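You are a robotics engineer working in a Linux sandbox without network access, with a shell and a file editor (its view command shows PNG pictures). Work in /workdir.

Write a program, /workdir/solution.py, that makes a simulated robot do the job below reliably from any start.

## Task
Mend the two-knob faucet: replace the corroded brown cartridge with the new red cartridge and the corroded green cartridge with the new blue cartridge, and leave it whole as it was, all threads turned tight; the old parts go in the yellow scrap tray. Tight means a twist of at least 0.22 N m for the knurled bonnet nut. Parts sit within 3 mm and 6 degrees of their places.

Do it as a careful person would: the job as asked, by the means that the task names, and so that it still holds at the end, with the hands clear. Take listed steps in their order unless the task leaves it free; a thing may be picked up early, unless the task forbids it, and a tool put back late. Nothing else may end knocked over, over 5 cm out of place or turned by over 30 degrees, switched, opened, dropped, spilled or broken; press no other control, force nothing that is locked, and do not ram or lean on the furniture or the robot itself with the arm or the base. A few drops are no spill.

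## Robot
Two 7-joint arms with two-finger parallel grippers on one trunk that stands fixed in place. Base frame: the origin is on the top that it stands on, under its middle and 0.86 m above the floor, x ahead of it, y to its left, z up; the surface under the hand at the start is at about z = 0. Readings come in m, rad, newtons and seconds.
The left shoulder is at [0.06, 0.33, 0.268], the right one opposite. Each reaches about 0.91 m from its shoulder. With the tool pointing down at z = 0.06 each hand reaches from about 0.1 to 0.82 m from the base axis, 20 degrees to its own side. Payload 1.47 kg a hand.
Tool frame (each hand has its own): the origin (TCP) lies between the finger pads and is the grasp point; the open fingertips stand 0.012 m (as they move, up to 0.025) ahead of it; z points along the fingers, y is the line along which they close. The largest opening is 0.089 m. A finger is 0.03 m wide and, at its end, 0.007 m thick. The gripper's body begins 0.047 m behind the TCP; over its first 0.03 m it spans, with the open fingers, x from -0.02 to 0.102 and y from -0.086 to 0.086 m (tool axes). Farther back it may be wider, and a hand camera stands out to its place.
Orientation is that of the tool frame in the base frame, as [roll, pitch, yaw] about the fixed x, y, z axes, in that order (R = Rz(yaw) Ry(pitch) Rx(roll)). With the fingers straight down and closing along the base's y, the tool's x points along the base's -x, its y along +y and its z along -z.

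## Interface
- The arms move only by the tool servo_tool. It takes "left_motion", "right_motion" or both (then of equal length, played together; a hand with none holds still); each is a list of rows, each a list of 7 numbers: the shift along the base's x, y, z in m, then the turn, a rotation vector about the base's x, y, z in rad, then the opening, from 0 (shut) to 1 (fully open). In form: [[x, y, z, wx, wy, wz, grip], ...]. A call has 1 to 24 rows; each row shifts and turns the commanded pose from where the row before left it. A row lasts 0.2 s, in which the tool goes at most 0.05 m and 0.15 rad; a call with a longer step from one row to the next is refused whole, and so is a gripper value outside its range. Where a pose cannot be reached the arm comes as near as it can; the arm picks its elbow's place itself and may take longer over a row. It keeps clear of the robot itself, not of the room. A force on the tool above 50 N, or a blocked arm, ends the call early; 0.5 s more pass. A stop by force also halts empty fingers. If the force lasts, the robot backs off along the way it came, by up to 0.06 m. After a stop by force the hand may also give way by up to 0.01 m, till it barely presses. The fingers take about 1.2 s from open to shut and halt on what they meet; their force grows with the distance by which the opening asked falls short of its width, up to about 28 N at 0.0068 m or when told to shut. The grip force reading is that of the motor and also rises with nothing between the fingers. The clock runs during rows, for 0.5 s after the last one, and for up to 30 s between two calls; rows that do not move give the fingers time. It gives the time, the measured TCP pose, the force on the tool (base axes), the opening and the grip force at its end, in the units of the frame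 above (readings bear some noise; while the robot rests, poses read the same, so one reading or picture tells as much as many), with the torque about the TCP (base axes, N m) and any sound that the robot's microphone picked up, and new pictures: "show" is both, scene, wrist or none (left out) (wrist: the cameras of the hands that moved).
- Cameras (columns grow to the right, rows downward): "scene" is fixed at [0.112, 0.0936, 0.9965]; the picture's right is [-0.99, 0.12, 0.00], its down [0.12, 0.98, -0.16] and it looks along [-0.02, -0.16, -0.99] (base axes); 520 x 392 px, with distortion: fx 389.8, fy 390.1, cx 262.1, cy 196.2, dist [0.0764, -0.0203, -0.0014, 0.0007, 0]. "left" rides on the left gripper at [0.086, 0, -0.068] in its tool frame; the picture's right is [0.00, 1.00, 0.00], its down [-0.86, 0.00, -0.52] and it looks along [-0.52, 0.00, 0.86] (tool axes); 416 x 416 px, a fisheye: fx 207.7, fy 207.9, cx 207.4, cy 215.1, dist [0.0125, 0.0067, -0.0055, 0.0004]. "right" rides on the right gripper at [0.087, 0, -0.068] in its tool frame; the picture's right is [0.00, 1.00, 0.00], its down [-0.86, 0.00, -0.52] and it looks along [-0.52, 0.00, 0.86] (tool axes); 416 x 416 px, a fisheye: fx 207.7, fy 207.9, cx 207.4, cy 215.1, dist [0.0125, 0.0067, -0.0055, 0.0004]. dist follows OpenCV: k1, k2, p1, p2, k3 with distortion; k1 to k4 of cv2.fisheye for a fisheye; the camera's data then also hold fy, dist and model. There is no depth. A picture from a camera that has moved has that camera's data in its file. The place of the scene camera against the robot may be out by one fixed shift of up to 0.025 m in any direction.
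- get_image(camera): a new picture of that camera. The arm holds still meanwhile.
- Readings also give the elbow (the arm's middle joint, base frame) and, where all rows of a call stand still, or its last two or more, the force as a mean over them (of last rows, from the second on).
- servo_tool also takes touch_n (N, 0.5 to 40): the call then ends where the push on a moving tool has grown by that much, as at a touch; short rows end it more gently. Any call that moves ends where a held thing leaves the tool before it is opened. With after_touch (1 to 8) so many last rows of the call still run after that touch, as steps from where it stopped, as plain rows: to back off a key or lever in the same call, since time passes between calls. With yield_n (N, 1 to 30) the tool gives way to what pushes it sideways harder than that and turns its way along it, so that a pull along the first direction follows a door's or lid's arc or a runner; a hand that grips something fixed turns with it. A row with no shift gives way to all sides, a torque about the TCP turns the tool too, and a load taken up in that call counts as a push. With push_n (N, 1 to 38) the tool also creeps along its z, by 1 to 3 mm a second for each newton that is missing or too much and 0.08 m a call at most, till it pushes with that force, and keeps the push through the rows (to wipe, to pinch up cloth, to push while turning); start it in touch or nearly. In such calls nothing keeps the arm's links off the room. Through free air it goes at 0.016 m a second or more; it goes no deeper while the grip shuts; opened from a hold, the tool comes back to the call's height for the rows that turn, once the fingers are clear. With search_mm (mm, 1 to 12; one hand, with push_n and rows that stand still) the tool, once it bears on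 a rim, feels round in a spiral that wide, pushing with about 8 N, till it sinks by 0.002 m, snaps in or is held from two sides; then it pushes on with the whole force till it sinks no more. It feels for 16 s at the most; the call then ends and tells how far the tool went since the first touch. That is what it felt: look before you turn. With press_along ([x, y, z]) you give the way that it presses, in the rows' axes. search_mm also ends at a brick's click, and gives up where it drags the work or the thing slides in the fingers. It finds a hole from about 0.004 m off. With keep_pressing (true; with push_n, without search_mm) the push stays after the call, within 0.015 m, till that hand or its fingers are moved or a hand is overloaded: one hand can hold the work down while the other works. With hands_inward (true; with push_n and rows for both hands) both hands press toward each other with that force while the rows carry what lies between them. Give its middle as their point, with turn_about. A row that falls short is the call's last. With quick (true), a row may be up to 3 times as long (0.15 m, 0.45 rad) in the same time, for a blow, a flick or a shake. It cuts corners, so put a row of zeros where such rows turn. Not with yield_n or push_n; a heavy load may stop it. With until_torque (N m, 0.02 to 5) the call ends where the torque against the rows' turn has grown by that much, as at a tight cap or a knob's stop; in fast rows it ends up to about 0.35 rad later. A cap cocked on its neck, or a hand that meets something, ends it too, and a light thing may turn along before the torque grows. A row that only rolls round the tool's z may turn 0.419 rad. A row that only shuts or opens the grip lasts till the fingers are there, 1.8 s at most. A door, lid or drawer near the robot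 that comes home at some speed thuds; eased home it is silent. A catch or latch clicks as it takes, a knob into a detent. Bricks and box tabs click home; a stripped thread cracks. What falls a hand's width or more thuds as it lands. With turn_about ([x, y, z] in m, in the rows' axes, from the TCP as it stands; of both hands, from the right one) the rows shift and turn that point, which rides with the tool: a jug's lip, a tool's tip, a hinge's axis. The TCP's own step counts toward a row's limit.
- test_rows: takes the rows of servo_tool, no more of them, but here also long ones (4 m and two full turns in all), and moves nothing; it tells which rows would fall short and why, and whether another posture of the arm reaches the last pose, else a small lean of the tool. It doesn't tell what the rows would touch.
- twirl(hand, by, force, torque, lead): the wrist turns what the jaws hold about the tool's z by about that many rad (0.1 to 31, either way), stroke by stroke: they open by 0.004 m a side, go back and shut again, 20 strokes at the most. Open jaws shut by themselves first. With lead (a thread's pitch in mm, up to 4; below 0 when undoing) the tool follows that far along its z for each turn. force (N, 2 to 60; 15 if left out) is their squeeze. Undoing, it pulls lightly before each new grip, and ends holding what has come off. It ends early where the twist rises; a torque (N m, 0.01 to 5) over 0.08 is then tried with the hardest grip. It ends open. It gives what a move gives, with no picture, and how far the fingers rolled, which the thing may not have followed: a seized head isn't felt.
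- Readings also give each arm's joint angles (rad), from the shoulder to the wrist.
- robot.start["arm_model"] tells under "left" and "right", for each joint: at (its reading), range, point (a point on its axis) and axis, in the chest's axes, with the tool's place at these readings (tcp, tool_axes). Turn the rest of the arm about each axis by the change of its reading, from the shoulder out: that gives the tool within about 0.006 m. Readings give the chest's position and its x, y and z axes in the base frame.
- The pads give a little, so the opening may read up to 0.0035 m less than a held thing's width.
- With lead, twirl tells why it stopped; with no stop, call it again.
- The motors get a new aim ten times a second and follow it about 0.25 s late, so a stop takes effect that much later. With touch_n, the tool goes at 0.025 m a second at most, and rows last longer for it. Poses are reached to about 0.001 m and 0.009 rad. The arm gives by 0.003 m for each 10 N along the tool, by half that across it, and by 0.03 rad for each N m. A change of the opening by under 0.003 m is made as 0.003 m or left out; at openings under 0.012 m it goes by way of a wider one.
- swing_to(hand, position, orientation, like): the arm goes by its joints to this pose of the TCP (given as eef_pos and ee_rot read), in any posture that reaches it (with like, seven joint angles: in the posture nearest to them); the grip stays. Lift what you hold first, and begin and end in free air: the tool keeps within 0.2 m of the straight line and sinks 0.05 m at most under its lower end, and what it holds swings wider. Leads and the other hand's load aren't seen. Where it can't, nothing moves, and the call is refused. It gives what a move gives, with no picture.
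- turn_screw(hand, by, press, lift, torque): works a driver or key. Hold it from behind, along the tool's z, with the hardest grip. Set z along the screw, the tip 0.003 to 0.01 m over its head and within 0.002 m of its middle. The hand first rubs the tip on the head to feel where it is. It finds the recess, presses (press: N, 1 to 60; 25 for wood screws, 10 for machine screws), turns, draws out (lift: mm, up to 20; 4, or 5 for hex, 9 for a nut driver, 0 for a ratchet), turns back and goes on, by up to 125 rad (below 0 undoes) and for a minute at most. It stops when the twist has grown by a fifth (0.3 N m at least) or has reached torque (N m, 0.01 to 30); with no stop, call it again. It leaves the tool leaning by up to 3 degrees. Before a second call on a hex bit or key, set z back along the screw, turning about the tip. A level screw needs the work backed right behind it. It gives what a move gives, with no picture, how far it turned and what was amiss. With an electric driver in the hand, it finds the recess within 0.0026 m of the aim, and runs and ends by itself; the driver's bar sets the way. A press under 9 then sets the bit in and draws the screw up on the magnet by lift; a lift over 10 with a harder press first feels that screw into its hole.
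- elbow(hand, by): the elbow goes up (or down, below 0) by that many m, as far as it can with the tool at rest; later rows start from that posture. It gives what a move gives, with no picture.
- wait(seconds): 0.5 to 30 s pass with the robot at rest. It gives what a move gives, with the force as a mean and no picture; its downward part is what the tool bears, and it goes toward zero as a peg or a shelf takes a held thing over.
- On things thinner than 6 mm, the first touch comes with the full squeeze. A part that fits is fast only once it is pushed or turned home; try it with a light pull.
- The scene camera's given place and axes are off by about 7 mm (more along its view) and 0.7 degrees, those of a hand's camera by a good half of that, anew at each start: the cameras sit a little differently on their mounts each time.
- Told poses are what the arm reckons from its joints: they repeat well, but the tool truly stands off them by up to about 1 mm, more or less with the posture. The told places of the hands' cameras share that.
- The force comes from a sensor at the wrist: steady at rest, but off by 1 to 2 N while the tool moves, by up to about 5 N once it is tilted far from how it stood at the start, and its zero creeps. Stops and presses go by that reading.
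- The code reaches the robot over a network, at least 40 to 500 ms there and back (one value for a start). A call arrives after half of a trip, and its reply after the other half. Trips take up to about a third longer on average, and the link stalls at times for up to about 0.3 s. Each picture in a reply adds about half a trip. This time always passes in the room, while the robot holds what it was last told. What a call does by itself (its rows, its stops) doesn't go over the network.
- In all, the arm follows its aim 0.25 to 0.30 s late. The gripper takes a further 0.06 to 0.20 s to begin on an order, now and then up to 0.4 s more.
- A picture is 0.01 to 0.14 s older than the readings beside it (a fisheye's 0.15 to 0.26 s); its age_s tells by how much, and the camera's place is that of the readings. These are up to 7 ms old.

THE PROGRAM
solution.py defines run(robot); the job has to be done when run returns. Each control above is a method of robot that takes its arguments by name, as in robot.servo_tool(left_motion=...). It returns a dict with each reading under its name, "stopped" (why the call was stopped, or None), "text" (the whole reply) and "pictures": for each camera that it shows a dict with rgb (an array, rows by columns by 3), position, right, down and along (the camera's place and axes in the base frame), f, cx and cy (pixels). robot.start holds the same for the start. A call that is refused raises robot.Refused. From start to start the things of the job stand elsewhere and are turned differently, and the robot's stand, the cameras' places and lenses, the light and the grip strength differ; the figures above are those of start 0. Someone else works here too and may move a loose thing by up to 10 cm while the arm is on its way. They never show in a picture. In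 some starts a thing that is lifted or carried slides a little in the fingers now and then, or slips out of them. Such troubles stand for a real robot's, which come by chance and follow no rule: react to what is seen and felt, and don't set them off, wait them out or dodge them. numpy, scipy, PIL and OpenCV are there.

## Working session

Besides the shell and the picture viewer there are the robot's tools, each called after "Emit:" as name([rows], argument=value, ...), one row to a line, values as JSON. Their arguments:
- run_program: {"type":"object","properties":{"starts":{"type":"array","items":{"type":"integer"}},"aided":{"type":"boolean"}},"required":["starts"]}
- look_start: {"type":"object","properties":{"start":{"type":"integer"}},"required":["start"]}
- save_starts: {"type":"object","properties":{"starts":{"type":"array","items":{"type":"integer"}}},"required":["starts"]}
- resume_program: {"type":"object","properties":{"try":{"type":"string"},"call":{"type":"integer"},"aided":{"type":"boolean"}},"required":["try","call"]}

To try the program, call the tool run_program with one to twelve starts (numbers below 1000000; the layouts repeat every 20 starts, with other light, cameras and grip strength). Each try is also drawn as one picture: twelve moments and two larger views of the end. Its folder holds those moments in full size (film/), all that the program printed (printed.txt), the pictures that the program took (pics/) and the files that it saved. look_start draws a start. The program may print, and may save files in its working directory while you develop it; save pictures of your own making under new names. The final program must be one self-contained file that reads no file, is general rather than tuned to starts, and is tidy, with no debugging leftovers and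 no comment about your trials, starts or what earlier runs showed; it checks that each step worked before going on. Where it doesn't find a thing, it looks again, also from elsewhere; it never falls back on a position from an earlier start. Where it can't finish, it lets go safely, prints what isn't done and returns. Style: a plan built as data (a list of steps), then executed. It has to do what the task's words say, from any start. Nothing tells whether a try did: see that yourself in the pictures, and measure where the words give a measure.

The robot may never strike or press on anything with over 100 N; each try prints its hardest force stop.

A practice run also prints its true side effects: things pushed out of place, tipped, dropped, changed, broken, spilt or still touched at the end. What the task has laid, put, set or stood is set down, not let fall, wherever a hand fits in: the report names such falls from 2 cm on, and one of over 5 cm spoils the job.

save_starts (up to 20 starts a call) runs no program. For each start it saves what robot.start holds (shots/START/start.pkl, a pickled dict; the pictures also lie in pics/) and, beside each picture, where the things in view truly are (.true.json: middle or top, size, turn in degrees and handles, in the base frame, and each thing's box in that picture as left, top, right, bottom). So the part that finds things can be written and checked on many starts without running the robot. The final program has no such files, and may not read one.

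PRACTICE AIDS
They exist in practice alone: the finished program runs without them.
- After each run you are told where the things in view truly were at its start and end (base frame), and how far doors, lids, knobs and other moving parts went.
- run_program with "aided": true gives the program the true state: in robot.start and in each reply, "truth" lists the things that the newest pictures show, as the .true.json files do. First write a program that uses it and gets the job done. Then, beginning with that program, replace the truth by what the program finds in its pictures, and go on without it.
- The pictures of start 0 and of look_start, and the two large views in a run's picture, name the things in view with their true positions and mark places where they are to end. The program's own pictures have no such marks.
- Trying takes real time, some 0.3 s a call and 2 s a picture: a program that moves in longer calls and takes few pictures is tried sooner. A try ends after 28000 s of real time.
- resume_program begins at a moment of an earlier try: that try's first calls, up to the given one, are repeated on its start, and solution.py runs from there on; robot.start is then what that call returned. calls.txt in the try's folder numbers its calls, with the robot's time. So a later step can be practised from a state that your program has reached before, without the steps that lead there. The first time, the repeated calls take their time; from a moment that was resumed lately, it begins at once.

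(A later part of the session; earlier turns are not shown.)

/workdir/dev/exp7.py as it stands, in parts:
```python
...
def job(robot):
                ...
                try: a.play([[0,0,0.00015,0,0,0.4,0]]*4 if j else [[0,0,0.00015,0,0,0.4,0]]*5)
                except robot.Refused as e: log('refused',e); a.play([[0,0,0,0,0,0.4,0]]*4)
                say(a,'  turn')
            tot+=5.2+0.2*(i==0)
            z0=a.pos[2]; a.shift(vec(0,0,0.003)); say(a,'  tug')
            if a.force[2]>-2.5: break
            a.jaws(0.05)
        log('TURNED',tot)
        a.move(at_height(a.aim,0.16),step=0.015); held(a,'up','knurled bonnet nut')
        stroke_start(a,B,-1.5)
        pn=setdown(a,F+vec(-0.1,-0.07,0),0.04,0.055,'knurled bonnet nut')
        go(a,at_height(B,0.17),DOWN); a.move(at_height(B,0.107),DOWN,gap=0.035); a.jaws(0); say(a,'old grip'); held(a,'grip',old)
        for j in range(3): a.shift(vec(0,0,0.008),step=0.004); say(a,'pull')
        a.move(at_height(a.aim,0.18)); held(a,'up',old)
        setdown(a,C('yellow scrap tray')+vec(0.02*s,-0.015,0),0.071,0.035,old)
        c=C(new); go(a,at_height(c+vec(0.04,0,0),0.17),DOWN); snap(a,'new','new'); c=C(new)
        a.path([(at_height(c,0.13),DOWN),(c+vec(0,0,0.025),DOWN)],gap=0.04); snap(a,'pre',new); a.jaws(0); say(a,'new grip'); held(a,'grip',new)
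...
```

```bash
cd /workdir; f(){ sed -E 's/stopped in row/row/; s/\((right|left) hand\)//; s/the force on the tool changed by as much as was asked.*/TOUCH/; s/ +/ /g; s/knurled bonnet //; s/ e \[[^]]*\]//' | cut -c1-170; }; n=$(grep -n 'nut grip' runs/009_start8/log.txt | head -1 | cut -d: -f1); tail -n +$n runs/009_start8/log.txt | grep -v '^    [a-z]' | head -86 | f
```

```text
nut grip r t 102.8 [0.3354 0.0221 0.0915] j7 2.76 F [ 2.4 -0.8 -0.1] T [-0.01 -0.05 -0.02] g 0.0376 ['stops so far: 1, the hardest at 67 N']
 break r t 103.6 [0.3353 0.0221 0.0915] j7 2.72 F [ 1.7 -2.1 2.2] T [-0.04 0.04 -0.3 ] g 0.0376 ['stops so far: 1, the hardest at 67 N']
 break r t 104.4 [0.3353 0.0221 0.0915] j7 2.67 F [ 1.9 -2. 2.5] T [-0.08 0. -0.3 ] g 0.0376 ['stops so far: 1, the hardest at 67 N']
 break r t 105.2 [0.3352 0.0221 0.0916] j7 2.63 F [ 1.7 -2.5 2.4] T [-0.04 -0.03 -0.3 ] g 0.0376 ['stops so far: 1, the hardest at 67 N']
 break r t 106.0 [0.3351 0.0223 0.0915] j7 2.60 F [ 2.6 -2.1 1.9] T [-0.07 0.08 -0.27] g 0.0376 ['stops so far: 1, the hardest at 67 N']
 break r t 107.0 [0.335 0.0223 0.0916] j7 2.56 F [ 2.4 -0.3 1.3] T [-0.04 0.03 -0.24] g 0.0376 ['stops so far: 1, the hardest at 67 N']
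 turn r t 108.6 [0.3339 0.021 0.0921] j7 0.59 F [ 1.2 -3.5 3.6] T [ 0.04 0.01 -0.04] g 0.0376 ['stops so far: 1, the hardest at 67 N']
 turn r t 110.0 [0.3352 0.0204 0.0925] j7 -0.99 F [ 3.7 -3.7 3.2] T [-0.02 0.04 -0.04] g 0.0376 ['stops so far: 1, the hardest at 67 N']
 turn r t 111.5 [0.3356 0.0217 0.0929] j7 -2.59 F [ 4.6 -1. 1.6] T [ 0. 0.02 -0.04] g 0.0376 ['stops so far: 1, the hardest at 67 N']
 tug r t 112.2 [0.3354 0.0217 0.0931] j7 -2.59 F [ 6.1 0.9 -4.4] T [ 0.05 -0.16 -0.03] g 0.0376 ['stops so far: 1, the hardest at 67 N']
nut grip r t 119.9 [0.3352 0.0218 0.0918] j7 2.74 F [ 2.4 -1. 0.3] T [ 0.04 -0.04 -0.01] g 0.0364 ['stops so far: 1, the hardest at 67 N']
 turn r t 121.5 [0.3337 0.0212 0.0925] j7 0.78 F [ 0.3 -3.4 1.1] T [ 0.06 -0.05 -0.04] g 0.036 ['stops so far: 1, the hardest at 67 N']
 turn r t 122.9 [0.3349 0.0201 0.0925] j7 -0.80 F [ 1.8 -4.8 1.5] T [ 0.05 0.01 -0.04] g 0.036 ['stops so far: 1, the hardest at 67 N']
 turn r t 124.4 [0.3357 0.0216 0.0933] j7 -2.37 F [ 4.7 -0.8 -1.2] T [-0.04 -0.03 -0.03] g 0.036 ['stops so far: 1, the hardest at 67 N']
 tug r t 125.2 [0.3355 0.0216 0.0934] j7 -2.37 F [ 5.8 0.2 -5.1] T [ 0.02 -0.16 -0.03] g 0.036 ['stops so far: 1, the hardest at 67 N']
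nut grip r t 132.5 [0.335 0.0221 0.0929] j7 2.76 F [ 2.6 -0.9 -0.1] T [ 0.02 -0.03 -0.01] g 0.0372 ['stops so far: 1, the hardest at 67 N']
 turn r t 134.1 [0.3342 0.0216 0.0933] j7 0.77 F [-0.3 -3. 3.7] T [ 0.02 0.01 -0.04] g 0.0372 ['stops so far: 1, the hardest at 67 N']
 turn r t 135.5 [0.3349 0.0209 0.0937] j7 -0.80 F [ 1. -4.4 4. ] T [-0.03 0.04 -0.03] g 0.0372 ['stops so far: 1, the hardest at 67 N']
 turn r t 136.9 [0.3355 0.0218 0.0942] j7 -2.39 F [ 3.5 -1.6 1.5] T [ 0.05 0.1 -0.03] g 0.0372 ['stops so far: 1, the hardest at 67 N']
 tug r t 137.7 [0.3353 0.0218 0.0943] j7 -2.39 F [ 5.1 0.5 -4.1] T [ 0.07 -0.01 -0.01] g 0.0372 ['stops so far: 1, the hardest at 67 N']
nut grip r t 144.8 [0.3348 0.0218 0.0926] j7 2.77 F [ 2.2 -1.2 -0.1] T [-0.04 -0.03 -0.01] g 0.0376 ['stops so far: 1, the hardest at 67 N']
 turn r t 146.4 [0.3345 0.0217 0.0931] j7 0.79 F [ 0.8 -2.7 0.6] T [-0.01 0.03 -0.04] g 0.0376 ['stops so far: 1, the hardest at 67 N']
 turn r t 147.8 [0.3347 0.022 0.0935] j7 -0.80 F [ 1.2 -2.9 0.3] T [-0.03 0.06 0. ] g 0.0376 ['stops so far: 1, the hardest at 67 N']
 turn r t 149.7 [0.3346 0.022 0.0935] j7 -2.38 F [ 1.5 -3. 0.3] T [-0.05 -0.02 0. ] g 0.0376 ['stops so far: 1, the hardest at 67 N']
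 tug r t 150.5 [0.3344 0.0224 0.0961] j7 -2.39 F [ 1.2 -1. -0.9] T [-0.01 0.05 -0.01] g 0.0376 ['stops so far: 1, the hardest at 67 N']
TURNED 21.0
HELD up nut [-0.3 -0.1 14.2] tilt 0 yaw 32.0 gap 0.0376
over r t 155.5 [ 0.2334 -0.1001 0.0522] j7 -1.62 F [ 0.4 0.1 -0.5] T [ 0. 0.06 -0.01] g 0.0376 ['stops so far: 1, the hardest at 67 N']
HELD preset nut [ 0.4 -0.2 14.2] tilt 0 yaw -21.0 gap 0.0376
set r t 157.3 [ 0.2336 -0.099 0.0366] j7 -1.60 F [ 0.1 -0.2 0.3] T [0.01 0.04 0. ] g 0.0376 row 1 : TOUCH
old grip r t 164.1 [0.3343 0.022 0.1072] j7 -2.22 F [ 0.4 2.3 -0.5] T [0.02 0.05 0.01] g 0.0148 ['stops so far: 1, the hardest at 67 N']
HELD grip corroded brown cartridge [ 0.4 0. 25.2] tilt 0 yaw -90.0 gap 0.0148
pull r t 165.4 [0.334 0.0204 0.1124] j7 -2.22 F [ 0. -1.2 -7.2] T [ 0.07 0.09 -0.02] g 0.0148 ['stops so far: 1, the hardest at 67 N']
pull r t 166.4 [0.3333 0.0198 0.1164] j7 -2.22 F [ 0. -2.1 -16.7] T [-0.04 0.1 0. ] g 0.0148 ['stops so far: 1, the hardest at 67 N']
pull r t 167.7 [0.3335 0.021 0.126 ] j7 -2.23 F [ -0.1 0.5 -15.7] T [ 0.1 0.07 -0.02] g 0.0148 ['stops so far: 1, the hardest at 67 N']
HELD up corroded brown cartridge [-0.3 -0.3 25.7] tilt 1 yaw -89.0 gap 0.0148
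over r t 171.6 [0.3632 0.1651 0.0866] j7 -2.08 F [-0.1 0.2 -0.3] T [-0.01 -0.01 -0.01] g 0.0148 ['stops so far: 1, the hardest at 67 N']
HELD preset corroded brown cartridge [ 0.3 -0.1 26.6] tilt 1 yaw -89.0 gap 0.0148
set r t 173.3 [0.3628 0.1649 0.0717] j7 -2.08 F [ 0.6 -0.3 0.1] T [0.04 0.05 0. ] g 0.0148 row 1 : TOUCH
new grip r t 182.2 [ 0.2707 -0.2157 0.0675] j7 -2.65 F [ 0. 0.4 -0.2] T [-0.02 0.01 0. ] g 0.0148 ['stops so far: 1, the hardest at 67 N']
HELD grip new red cartridge [-0.4 -0.4 25.5] tilt 1 yaw 122.0 gap 0.0148
HELD up new red cartridge [-0.2 -0.4 24.9] tilt 1 yaw 122.0 gap 0.0148
HELD over new red cartridge [-0.3 0.2 26. ] tilt 0 yaw 122.0 gap 0.0148
over r t 186.1 [0.3348 0.0227 0.141 ] j7 -2.23 F [ 0.1 0.1 -0.2] T [0.02 0.01 0. ] g 0.0148 
insert r t 187.6 [0.3344 0.0228 0.1282] j7 -2.22 F [ 0.4 1.9 -3.5] T [0.04 0.02 0. ] g 0.0148 row 1 : TOUCH
search r t 204.8 [0.3362 0.0251 0.1172] j7 -2.20 F [-7. 1.9 6.6] T [ 0.05 0.24 -0.03] g 0.0148 ['the right tool went since the first touch: [0.0007, 0.0016, -0.0099]', 's
nut regrip r t 213.1 [ 0.238 -0.0994 0.0365] j7 -1.61 F [1.8 1. 8.8] T [ 0.02 -0.01 0.01] g 0.0376 ['stops so far: 1, the hardest at 67 N']
HELD grip nut [ 5.3 -0.1 16.5] tilt 0 yaw -19.0 gap 0.0376
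HELD over nut [ 5.4 0.1 15.6] tilt 0 yaw 46.0 gap 0.0372
nut on r t 219.6 [0.3395 0.0221 0.1237] j7 -2.63 F [ 0.5 0.1 -0.6] T [-0.01 0.07 0.01] g 0.036 row 1 : TOUCH
search r t 226.2 [0.3428 0.0229 0.1131] j7 -2.64 F [0.7 1.1 0.3] T [-0.02 0.12 -0.01] g 0.036 row 3 : it sank and bears again, or is held from two sides; the commanded po
 screw 0.0 r t 227.8 [0.3426 0.0225 0.113 ] j7 -1.23 F [-0.5 -0.7 -0.5] T [0. 0.02 0.01] g 0.036 ['stops so far: 1, the hardest at 67 N']
 screw 1.4 r t 229.6 [0.3393 0.0214 0.1115] j7 0.16 F [-7.3 -6.2 1.8] T [0. 0.07 0.03] g 0.036 ['stops so far: 1, the hardest at 67 N']
 screw 2.8 r t 231.0 [0.3389 0.027 0.1124] j7 1.53 F [-6.5 4.3 0.5] T [0. 0.04 0.01] g 0.0355 ['stops so far: 1, the hardest at 67 N']
 screw 4.2 r t 232.5 [0.3428 0.0255 0.1138] j7 2.93 F [-0.8 3.9 1.3] T [-0.08 0.05 -0.02] g 0.0355 ['stops so far: 1, the hardest at 67 N']
regrip r t 239.9 [0.3355 0.0201 0.1139] j7 -2.73 F [ 1.3 -3.7 1.3] T [-0.12 -0.01 -0.01] g 0.0372 ['stops so far: 1, the hardest at 67 N']
 screw 5.6 r t 241.4 [0.3344 0.0232 0.1152] j7 -1.33 F [-0.6 0.6 4. ] T [-0.06 0.14 0.03] g 0.0367 ['stops so far: 1, the hardest at 67 N']
 screw 7.0 r t 242.8 [0.3362 0.0241 0.1154] j7 0.06 F [0.8 3.3 2.5] T [ 0.07 0.02 -0.02] g 0.0367 ['stops so far: 1, the hardest at 67 N']
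 screw 8.4 r t 244.3 [0.3373 0.0227 0.1152] j7 1.43 F [ 1.6 -0.1 5. ] T [ 0.04 -0.01 -0.01] g 0.0367 ['stops so far: 1, the hardest at 67 N']
 screw 9.8 r t 245.7 [0.3356 0.021 0.1145] j7 2.83 F [-0.2 -2.7 4.2] T [-0.05 0.08 0.01] g 0.0367 ['stops so far: 1, the hardest at 67 N']
regrip r t 253.2 [0.3349 0.0226 0.1143] j7 -2.77 F [-0.1 0.7 0. ] T [-0.05 0.05 -0.01] g 0.036 ['stops so far: 1, the hardest at 67 N']
 screw 11.2 r t 254.6 [0.3345 0.0225 0.1141] j7 -1.35 F [-1.3 2.2 -0.3] T [0.03 0.13 0. ] g 0.036 ['stops so far: 1, the hardest at 67 N']
 screw 12.6 r t 256.1 [0.335 0.0226 0.1143] j7 0.04 F [0. 0.4 0.6] T [0.02 0.04 0. ] g 0.036 ['stops so far: 1, the hardest at 67 N']
 screw 14.0 r t 260.7 [0.3349 0.0223 0.1142] j7 1.41 F [0.5 0.2 0.5] T [-0.01 0.06 -0.01] g 0.036 ['stops so far: 1, the hardest at 67 N']
 screw 15.4 r t 265.4 [0.3347 0.0223 0.1144] j7 2.81 F [0.1 0. 1.1] T [0. 0. 0.] g 0.0355 ['stops so far: 1, the hardest at 67 N']
regrip r t 272.6 [0.3347 0.0222 0.115 ] j7 -2.77 F [-1.3 1.8 -0.2] T [ 0.02 0.05 -0.06] g 0.0148 ['stops so far: 1, the hardest at 67 N']
 screw 16.8 r t 281.6 [0.3357 0.0229 0.1175] j7 -1.36 F [-0.8 2.3 5.1] T [-0.04 0. 0.06] g 0.008 ['stops so far: 1, the hardest at 67 N']
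 screw 18.2 r t 287.4 [0.3347 0.0222 0.1173] j7 0.02 F [-1.4 0.3 4.7] T [-0.03 0.09 0.07] g 0.008 ['stops so far: 1, the hardest at 67 N']
 screw 19.6 r t 292.1 [0.3338 0.0243 0.1172] j7 1.40 F [-2.9 2.4 3.9] T [0.18 0.1 0.11] g 0.008 ['stops so far: 1, the hardest at 67 N']
 screw 21.0 r t 296.8 [0.3356 0.0227 0.1173] j7 2.79 F [0.6 2.1 2.4] T [-0.06 0.08 0.08] g 0.008 ['stops so far: 1, the hardest at 67 N']
regrip r t 304.3 [0.3351 0.0221 0.1174] j7 -2.78 F [ 0.7 -0.1 -0.1] T [-0.01 0.04 0.01] g 0.008 ['stops so far: 1, the hardest at 67 N']
 screw 22.4 r t 312.5 [0.3353 0.0217 0.1175] j7 -1.37 F [ 0.2 -0.1 -0.1] T [0.01 0.03 0.04] g 0.008 ['stops so far: 1, the hardest at 67 N']
 screw 23.8 r t 318.7 [0.3348 0.0219 0.1175] j7 0.02 F [-0.2 0.1 -0.1] T [0.03 0.03 0.09] g 0.008 ['stops so far: 1, the hardest at 67 N']
 screw 25.2 r t 323.3 [0.3345 0.023 0.1177] j7 1.39 F [-0.1 3.5 -0.2] T [0.06 0.03 0.08] g 0.008 ['stops so far: 1, the hardest at 67 N']
 screw 26.6 r t 327.9 [0.3354 0.022 0.1177] j7 2.79 F [0.7 0.5 0. ] T [-0.06 0.06 0.02] g 0.008 ['stops so far: 1, the hardest at 67 N']
regrip r t 335.5 [0.3349 0.0219 0.1217] j7 -2.77 F [ 0.5 -0.3 -0.3] T [0.04 0.06 0.04] g 0.008 ['stops so far: 1, the hardest at 67 N']
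 screw 28.0 r t 340.9 [0.3347 0.0222 0.1217] j7 -1.36 F [ 0.4 0.2 -0.1] T [-0.03 0.04 0.06] g 0.008 ['stops so far: 1, the hardest at 67 N']
 screw 29.4 r t 345.5 [0.3348 0.0222 0.1216] j7 0.03 F [ 0.5 -0.1 -0.2] T [-0.02 0.06 0.07] g 0.008 ['stops so far: 1, the hardest at 67 N']
 screw 30.8 r t 350.1 [0.3348 0.0224 0.122 ] j7 1.40 F [ 0.2 2.7 -0.2] T [0.08 0.04 0.07] g 0.008 ['stops so far: 1, the hardest at 67 N']
 screw 32.2 r t 354.8 [0.3348 0.022 0.1218] j7 2.80 F [ 0.5 0.1 -0.1] T [0. 0.1 0.03] g 0.008 ['stops so far: 1, the hardest at 67 N']
regrip r t 362.4 [0.3346 0.0221 0.127 ] j7 -2.77 F [ 0.4 0.8 -0.2] T [-0.03 0.08 -0.08] g 0.008 ['stops so far: 1, the hardest at 67 N']
 screw 33.6 r t 369.4 [0.3347 0.0226 0.127 ] j7 -1.35 F [ 0.4 0.3 -0.1] T [0.01 0.04 0.1 ] g 0.008 ['stops so far: 1, the hardest at 67 N']
 screw 35.0 r t 374.8 [0.3348 0.0218 0.127 ] j7 0.04 F [ 0.5 0.6 -0.2] T [-0.01 0.1 -0.01] g 0.008 ['stops so far: 1, the hardest at 67 N']
 screw 36.4 r t 381.8 [0.3349 0.0224 0.128 ] j7 1.41 F [ 0.3 2.9 -0.1] T [0.07 0.07 0.06] g 0.008 ['stops so far: 1, the hardest at 67 N']
 screw 37.8 r t 387.2 [0.3345 0.0223 0.128 ] j7 2.81 F [ 0.4 0.7 -0.4] T [-0.05 0.04 0. ] g 0.008 ['stops so far: 1, the hardest at 67 N']
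regrip r t 395.4 [0.3351 0.0222 0.1343] j7 -2.79 F [ 0.3 1.1 -0.3] T [-0.06 0.09 0.01] g 0.008 ['stops so far: 1, the hardest at 67 N']
```

```bash
cd /workdir; ls; ls dev runs; cat dev/core.py; cat dev/dbg.py
```

```text
dev
pics
runs
shots
solution.py
start0
dev:
core.py
dbg.py
exp1.py
exp2.py
exp3.py
exp4.py
exp5.py
exp6.py
exp7.py
lib0.py
m.png
mont.py
sc0.png
sc1.png
sc2.png
sc3.png

runs:
002_start14
003_start0
004_start0
005_start0
006_start0
007_start0
008_start1
008_start2
008_start3
008_start6
009_start11
009_start15
009_start26
009_start28
009_start6
009_start8
import math

import cv2
import numpy as np
from scipy.optimize import least_squares
from scipy.spatial.transform import Rotation

FULL_GAP = 0.0887
UP = np.array([0.0, 0.0, 1.0])
DOWN = np.diag([-1.0, 1.0, -1.0])       # fingers down, closing along y, camera towards the robot


class Trouble(Exception):
    """A step did not work."""


# ---------------------------------------------------------------- geometry

def vec(*values):
    return np.array(values, float)


def unit(v):
    return np.asarray(v, float) / np.linalg.norm(v)


def turn(axis, angle):
    """The rotation matrix about a unit axis."""
    x, y, z = axis
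    k = np.array([[0, -z, y], [z, 0, -x], [-y, x, 0]], float)
    return np.eye(3) + math.sin(angle) * k + (1 - math.cos(angle)) * (k @ k)


def rotvec(matrix):
    return Rotation.from_matrix(matrix).as_rotvec()


def down(yaw):
    """Fingers straight down, turned by yaw about the vertical."""
    return turn(UP, yaw) @ DOWN


def at_height(point, z):
    return vec(point[0], point[1], z)


def tip_reach(gap):
    """How far the fingertips stand ahead of the TCP at this opening."""
    return math.sqrt(0.055 ** 2 - (gap / 2 - 0.009) ** 2) - 0.030


# ---------------------------------------------------------------- kinematics

class Chain:
    """Forward and inverse kinematics of one arm."""

    def __init__(self, model, chest):
        self.at = np.array(model["at"])
        self.low, self.high = np.array(model["range"]).T
        self.points = np.array(model["point"]) + chest
        self.axes = np.array([unit(a) for a in model["axis"]])
        self.tcp = np.array(model["tcp"]) + chest
        self.rot = Rotation.from_matrix(np.array(model["tool_axes"]).T).as_matrix()

    def forward(self, q):
        """The tool's place and axes, and each joint's point and axis."""
        rot, shift = np.eye(3), np.zeros(3)
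        points, axes = np.empty((7, 3)), np.empty((7, 3))
        for i in range(7):
            points[i], axes[i] = rot @ self.points[i] + shift, rot @ self.axes[i]
            step = turn(axes[i], q[i] - self.at[i])
            rot, shift = step @ rot, step @ (shift - points[i]) + points[i]
        return rot @ self.tcp + shift, rot @ self.rot, points, axes

    def solve(self, pos, rot, q, rounds=30):
        """Joint angles near q that give this pose, or None."""
        q = np.array(q, float)
        for _ in range(rounds):
            p, r, points, axes = self.forward(q)
            error = np.concatenate([pos - p, 0.25 * rotvec(rot @ r.T)])
            size = np.linalg.norm(error)
            if size < 4e-4:
                return q
            jac = np.vstack([np.cross(axes, p - points).T, 0.25 * axes.T])
            error *= min(1.0, 0.12 / size)
            step = jac.T @ np.linalg.solve(jac @ jac.T + 2e-4 * np.eye(6), error)
            q = np.clip(q + step, self.low + 0.04, self.high - 0.04)
        return None

    def margin(self, q):
        return float(np.min(np.minimum(q - self.low, self.high - q)))

    def posture(self, pos, rot):
        """The plain elbow-up posture for a pose, or None."""
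        wrist = pos - 0.22 * rot[:, 2] - self.points[0]
        q = vec(math.atan2(wrist[1], wrist[0]) * self.axes[0][2], -0.3, 0, 2.1, 0, 1.3, 0)
        _, r, _, axes = self.forward(q)
        level = rot[:, 1] - axes[6] * (rot[:, 1] @ axes[6])
        q[6] = math.atan2(np.cross(r[:, 1], level) @ axes[6], r[:, 1] @ level)
        return self.solve(pos, rot, np.clip(q, self.low + 0.05, self.high - 0.05), rounds=50)

    def follow(self, q, poses):
        """The postures along a list of poses, from q on; None where one is out of reach."""
        postures = []
        pos, rot = self.forward(q)[:2]
        for goal, goal_rot in poses:
            spin = rotvec(goal_rot @ rot.T)
            count = max(1, math.ceil(np.linalg.norm(goal - pos) / 0.1), math.ceil(np.linalg.norm(spin) / 0.5))
            for part in np.arange(1, count + 1) / count:
                q = self.solve(pos + part * (goal - pos), Rotation.from_rotvec(part * spin).as_matrix() @ rot, q, 12)
                if q is None:
                    return None
                postures.append(q)
            pos, rot = goal, goal_rot
        return postures


# ---------------------------------------------------------------- the arms

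class Arm:
    """One arm: its readings, the pose that it was last told, and its moves."""

    def __init__(self, robot, readings, side):
        self.robot, self.readings, self.side = robot, readings, side
        self.chain = Chain(readings["arm_model"][side], np.array(readings["chest position"]))
        self.opening = min(1.0, self.gap / FULL_GAP)
        self.resume()

    pos = property(lambda self: np.array(self.readings[self.side + "_eef_pos"]))
    rot = property(lambda self: Rotation.from_euler("xyz", self.readings[self.side + "_ee_rot"]).as_matrix())
    force = property(lambda self: np.array(self.readings[self.side + "_wrist_force"]))
    torque = property(lambda self: np.array(self.readings[self.side + "_ft_torque"]))
    gap = property(lambda self: self.readings[self.side + "_finger_gap"])
    joints = property(lambda self: np.array(self.readings[self.side + "_joint angles"]))

    def resume(self):
        """Take the measured pose as the one last told."""
        self.aim, self.aim_rot = self.pos, self.rot

    def call(self, control, **arguments):
        reply = getattr(self.robot, control)(**arguments)
        self.readings.update(reply)
        return reply

    def play(self, rows, **options):
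        """Run rows of servo_tool and keep track of the pose that they ask for."""
        for first in range(0, len(rows), 24):
            part = np.array(rows[first:first + 24], float)
            reply = self.call("servo_tool", **{self.side + "_motion": part.tolist()}, **options)
            self.opening = float(part[-1, 6])
            if reply["stopped"] or "out of reach" in reply["text"] or {"yield_n", "push_n"} & set(options):
                self.resume()
                if reply["stopped"] or "out of reach" in reply["text"]:
                    break
                continue
            for row in part:
                self.aim = self.aim + row[:3]
                self.aim_rot = Rotation.from_rotvec(row[3:6]).as_matrix() @ self.aim_rot
        return reply

    def rows_to(self, poses, opening, step):
        rows, pos, rot = [], self.aim, self.aim_rot
        for goal, goal_rot in poses:
            shift, spin = goal - pos, rotvec(goal_rot @ rot.T)
            count = max(1, math.ceil(np.linalg.norm(shift) / step), math.ceil(np.linalg.norm(spin) / 0.145))
            rows += [[*(shift / count), *(spin / count), opening]] * count
            pos, rot = goal, goal_rot
        return rows

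    def path(self, poses, gap=None, step=0.04, **options):
        """Go in straight lines through these poses."""
        opening = self.opening if gap is None else min(1.0, gap / FULL_GAP)
        return self.play(self.rows_to(poses, opening, step), **options)

    def move(self, pos, rot=None, **options):
        return self.path([(np.array(pos, float), self.aim_rot if rot is None else rot)], **options)

    def shift(self, by, **options):
        return self.move(self.aim + by, **options)

    def jaws(self, gap):
        return self.play([[0, 0, 0, 0, 0, 0, min(1.0, gap / FULL_GAP)]])

    def swing(self, pos, rot, posture):
        reply = self.call("swing_to", hand=self.side, position=pos.tolist(),
                          orientation=Rotation.from_matrix(rot).as_euler("xyz").tolist(), like=posture.tolist())
        self.resume()
        return reply

    def picture(self):
        return self.call("get_image", camera=self.side)["pictures"][self.side]

import pickle, time, traceback
np.set_printoptions(precision=4, suppress=True, linewidth=200)
LOG=open('log.txt','a',buffering=1)
def log(*a): print(*a,file=LOG)
def say(a, tag=''):
    l=a.readings; h=a.side
    log(tag,h[0],'t',l['time'],a.pos,'e',np.round((a.aim-a.pos)*1000,1),'j7 %.2f'%a.joints[6],'F',a.force,'T',a.torque,'g',a.gap,(l['stopped'] or '')[:130],[x for x in l['text'].split('\n') if not x.startswith(('left_','right_','chest','time','stopped','taken')) and 'joints allow' not in x] or '')
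TRUTH={}
def tr(readings,*ks):
    for v in readings.get('truth',[]):
        TRUTH[v['name']]=v
        if any(k in v['name'] for k in ks): log('   ',v['name'],v.get('centre'),v.get('yaw'),v.get('tilt'),v.get('foot_top_z'))
NS=[0]
def snap(a,tag,*ks):
    p=a.picture(); tr(a.readings,*ks); NS[0]+=1
    pickle.dump({'pic':p,'pos':a.pos,'rot':a.rot,'gap':a.gap,'side':a.side,'truth':a.readings.get('truth')},open(f's{NS[0]:03d}_{tag}.pkl','wb'))
    return p
```

```bash
cd /workdir; cat dev/exp7.py
```

```text
def C(n): return vec(*TRUTH[n]['centre'])
def go(a,p,r,gap=None):
    a.swing(p,r,a.chain.posture(p,r))
def held(a,tag,name):
    snap(a,tag)
    c=[v for v in a.readings['truth'] if v['name']==name]
    if c:
        v=min(c,key=lambda v:np.linalg.norm(vec(*v['centre'])-a.pos))
        log('HELD',tag,name,np.round(a.rot.T@(vec(*v['centre'])-a.pos)*1000,1),'tilt',v['tilt'],'yaw',v['yaw'],'gap',a.gap)
    else: log('HELD',tag,name,'not seen',a.gap)
def setdown(a,p,z,gap,name):
    r=a.aim_rot
    a.path([(at_height(p,a.aim[2]),r),(at_height(p,z+0.015),r)]); say(a,'over'); held(a,'preset',name)
    a.shift(vec(0,0,-0.03),touch_n=2.5); say(a,'set')
    pose=(a.pos,a.rot)
    a.jaws(gap); a.move(at_height(a.aim,0.17)); snap(a,'parked',name)
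    return pose
def stroke_start(a,p,j7):
    r=turn(a.chain.forward(a.joints)[3][6],j7-a.joints[6])@a.aim_rot
    n=math.ceil(abs(j7-a.joints[6])/0.41)
    ax=-UP if a.side=='right' else UP
    a.play([[0,0,0,*(ax*(j7-a.joints[6])/n),a.opening]]*n)
def run(robot):
    try: job(robot)
    except Exception: traceback.print_exc()
def job(robot):
    t0=time.time()
    rd=dict(robot.start); tr(rd)
    L,R=Arm(robot,rd,'left'),Arm(robot,rd,'right')
    names={'left':'red faucet knob','right':'blue faucet knob'}
    kn={s:C(n) for s,n in names.items()}
    F=at_height((kn['left']+kn['right'])/2,0)
    park={}
    for W,H in ((R,L),(L,R)):
        s=1 if H is L else -1
        Rw=down(s*math.pi/2); Rh=turn((1,0,0),-s*0.45)@down(-s*math.pi/2)
        ph=at_height(kn[H.side]+vec(0,s*(0 if H is L else 0.004),0),0.122 if H is L else 0.089)-Rh@vec(0.015,0,0.025)
        go(H,ph+vec(0,s*0.05,0.1),Rh); go(W,at_height(kn[W.side],0.21)+vec(0,-s*0.03,0),Rw)
        H.move(ph+vec(0,0,0.035),Rh,gap=0.0 if H is L else 0.022)
        H.move(ph+vec(0,0,0.006),Rh)
        W.move(at_height(kn[W.side],0.17),Rw,gap=0.056); snap(W,'knob')
        W.move(at_height(kn[W.side],0.118),Rw); say(W)
        H.shift(vec(0,0,-0.02),touch_n=3); say(H,'touch')
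        H.play([[0]*6+[H.opening]]*6,push_n=25,keep_pressing=True,press_along=[0,0,-1]); say(H,'press')
        W.jaws(0); say(W,'shut'); held(W,'grip',names[W.side])
        for i in range(6):
            W.shift(vec(0,0,0.005),step=0.0025); say(W,'pull'); log('     H',H.force,H.pos)
        W.move(at_height(W.aim,0.16)); say(W,'up')
        H.resume(); H.path([(H.aim+vec(0,s*0.005,0.04),Rh),(H.aim+vec(0,s*0.2,0.12),Rh)]); say(H,'left')
        held(W,'up',names[W.side])
        park[W.side]=setdown(W,F+vec(-0.1,0.0 if W is R else 0.09,0),0.041,0.056,names[W.side])
        W.move(vec(0.3,-s*0.25,0.25))
    go(L,vec(0.3,0.45,0.33),DOWN)
    a=R
    go(a,at_height(F+vec(-0.012,0,0),0.22),DOWN); snap(a,'cover','cover','body')
    F=at_height(C('chrome spout cover')+vec(0.034,0,0),0)
    a.move(at_height(F+vec(-0.012,0,0),0.135),DOWN,gap=0.045); a.jaws(0); say(a,'cover grip'); held(a,'grip','chrome spout cover')
    a.shift(vec(0,0,0.085),step=0.015); held(a,'up','chrome spout cover')
    park['cover']=setdown(a,F+vec(0.0,-0.37,0),0.091,0.045,'chrome spout cover')
    a.move(at_height(a.aim,0.2))
    for k,(s,old,new) in enumerate(((1,'corroded brown cartridge','new red cartridge'),(-1,'corroded green cartridge','new blue cartridge'))):
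        go(a,at_height(F+vec(0.03,s*0.051,0),0.17),DOWN); snap(a,'body','body','nut','corr')
        B=at_height(C(old),0)
        a.path([(at_height(B,0.14),DOWN),(at_height(B,0.091),DOWN)],gap=0.05); snap(a,'nut')
        tot=0
        for i in range(7):
            stroke_start(a,B,2.8); a.move(at_height(B,0.091+tot*0.00024)); a.jaws(0); say(a,'nut grip')
            if i==0:
                for j in range(5):
                    a.play([[0,0,0,0,0,0.04,0]]); say(a,'  break')
            for j in range(3):
                try: a.play([[0,0,0.00015,0,0,0.4,0]]*4 if j else [[0,0,0.00015,0,0,0.4,0]]*5)
                except robot.Refused as e: log('refused',e); a.play([[0,0,0,0,0,0.4,0]]*4)
                say(a,'  turn')
            tot+=5.2+0.2*(i==0)
            z0=a.pos[2]; a.shift(vec(0,0,0.003)); say(a,'  tug')
            if a.force[2]>-2.5: break
            a.jaws(0.05)
        log('TURNED',tot)
        a.move(at_height(a.aim,0.16),step=0.015); held(a,'up','knurled bonnet nut')
        stroke_start(a,B,-1.5)
        pn=setdown(a,F+vec(-0.1,-0.07,0),0.04,0.055,'knurled bonnet nut')
        go(a,at_height(B,0.17),DOWN); a.move(at_height(B,0.107),DOWN,gap=0.035); a.jaws(0); say(a,'old grip'); held(a,'grip',old)
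        for j in range(3): a.shift(vec(0,0,0.008),step=0.004); say(a,'pull')
        a.move(at_height(a.aim,0.18)); held(a,'up',old)
        setdown(a,C('yellow scrap tray')+vec(0.02*s,-0.015,0),0.071,0.035,old)
        c=C(new); go(a,at_height(c+vec(0.04,0,0),0.17),DOWN); snap(a,'new','new'); c=C(new)
        a.path([(at_height(c,0.13),DOWN),(c+vec(0,0,0.025),DOWN)],gap=0.04); snap(a,'pre',new); a.jaws(0); say(a,'new grip'); held(a,'grip',new)
        a.move(at_height(a.aim,0.18)); held(a,'up',new)
        off=vec(0.002,0.0,0)*k
        a.path([(at_height(B+off,0.18),DOWN),(at_height(B+off,0.14),DOWN)]); held(a,'over',new); say(a,'over')
        a.shift(vec(0,0,-0.04),touch_n=3); say(a,'insert')
        a.play([[0]*7]*3,push_n=10,search_mm=4); say(a,'search')
        a.jaws(0.035); a.move(at_height(a.aim,0.17)); snap(a,'inserted',new,'body')
        a.path([(at_height(pn[0],0.17),pn[1]),(at_height(pn[0],0.08),pn[1])],gap=0.055); snap(a,'nutpark','nut')
        a.move(pn[0]); a.jaws(0); say(a,'nut regrip'); held(a,'grip','knurled bonnet nut')
        a.move(at_height(a.aim,0.16)); stroke_start(a,B,-2.8)
        a.move(at_height(B,0.16)); held(a,'over','knurled bonnet nut'); a.move(at_height(B,0.125))
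        a.shift(vec(0,0,-0.04),touch_n=3); say(a,'nut on')
        a.play([[0]*7]*3,push_n=5,search_mm=3); say(a,'search'); snap(a,'nuton','nut')
        done=False; tot=0
        for i in range(8):
            for j in range(4):
                fast=tot<14
                a.play([[0,0,-0.0001,0,0,-0.35,0]]*4 if fast else [[0,0,-0.00002,0,0,-0.07,0]]*20,until_torque=0.15); say(a,'  screw %.1f'%tot); tot+=1.4
                if rd['stopped']: done=True; break
            if done: break
            a.jaws(0.05); z=a.pos[2]; snap(a,'screwing','nut'); stroke_start(a,B,-2.8); a.move(at_height(B,z)); a.jaws(0); say(a,'regrip')
        for j in range(12):
            a.play([[0,0,0,0,0,-0.015,0]]); say(a,'  tighten')
            if abs(a.torque[2])>0.32: break
        a.jaws(0.05); a.move(at_height(a.aim,0.18)); snap(a,'tight','nut','body')
    pc=park['cover']; go(a,at_height(pc[0],0.2),pc[1]); snap(a,'coverpark','cover')
    a.move(*pc,gap=0.045); a.jaws(0); held(a,'grip','chrome spout cover')
    a.move(at_height(a.aim,0.22)); F=at_height(C('faucet body'),0); Rc=down(math.radians(TRUTH['faucet body']['yaw']+90))
    a.move(at_height(F+vec(-0.012,0,0),0.22),Rc); held(a,'over','chrome spout cover')
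    a.shift(vec(0,0,-0.1),touch_n=3); say(a,'cover on')
    a.play([[0]*7]*3,push_n=8,search_mm=4); say(a,'search')
    a.jaws(0.045); a.move(at_height(a.aim,0.21)); snap(a,'covered','cover','body','new')
    for W,new in ((R,'new blue cartridge'),(L,'new red cartridge')):
        p,r=park[W.side]; go(W,at_height(p,0.2),r); W.move(at_height(p,0.1),gap=0.056); snap(W,'knobpark','knob')
        W.move(p); W.jaws(0); held(W,'grip',names[W.side]); W.move(at_height(W.aim,0.18))
        B=C(new); W.move(at_height(B,0.18)); held(W,'over',names[W.side]); W.move(at_height(B,0.148))
        W.shift(vec(0,0,-0.035),touch_n=4); say(W,'knob on')
        W.play([[0]*7]*3,push_n=30,search_mm=4); say(W,'search')
        W.shift(vec(0,0,0.004)); say(W,'tug')
        W.jaws(0.056); W.move(at_height(W.aim,0.2)); snap(W,'done','knob','body')
        W.move(vec(0.3,0.4 if W is L else -0.35,0.3))
    print('real',time.time()-t0)
```

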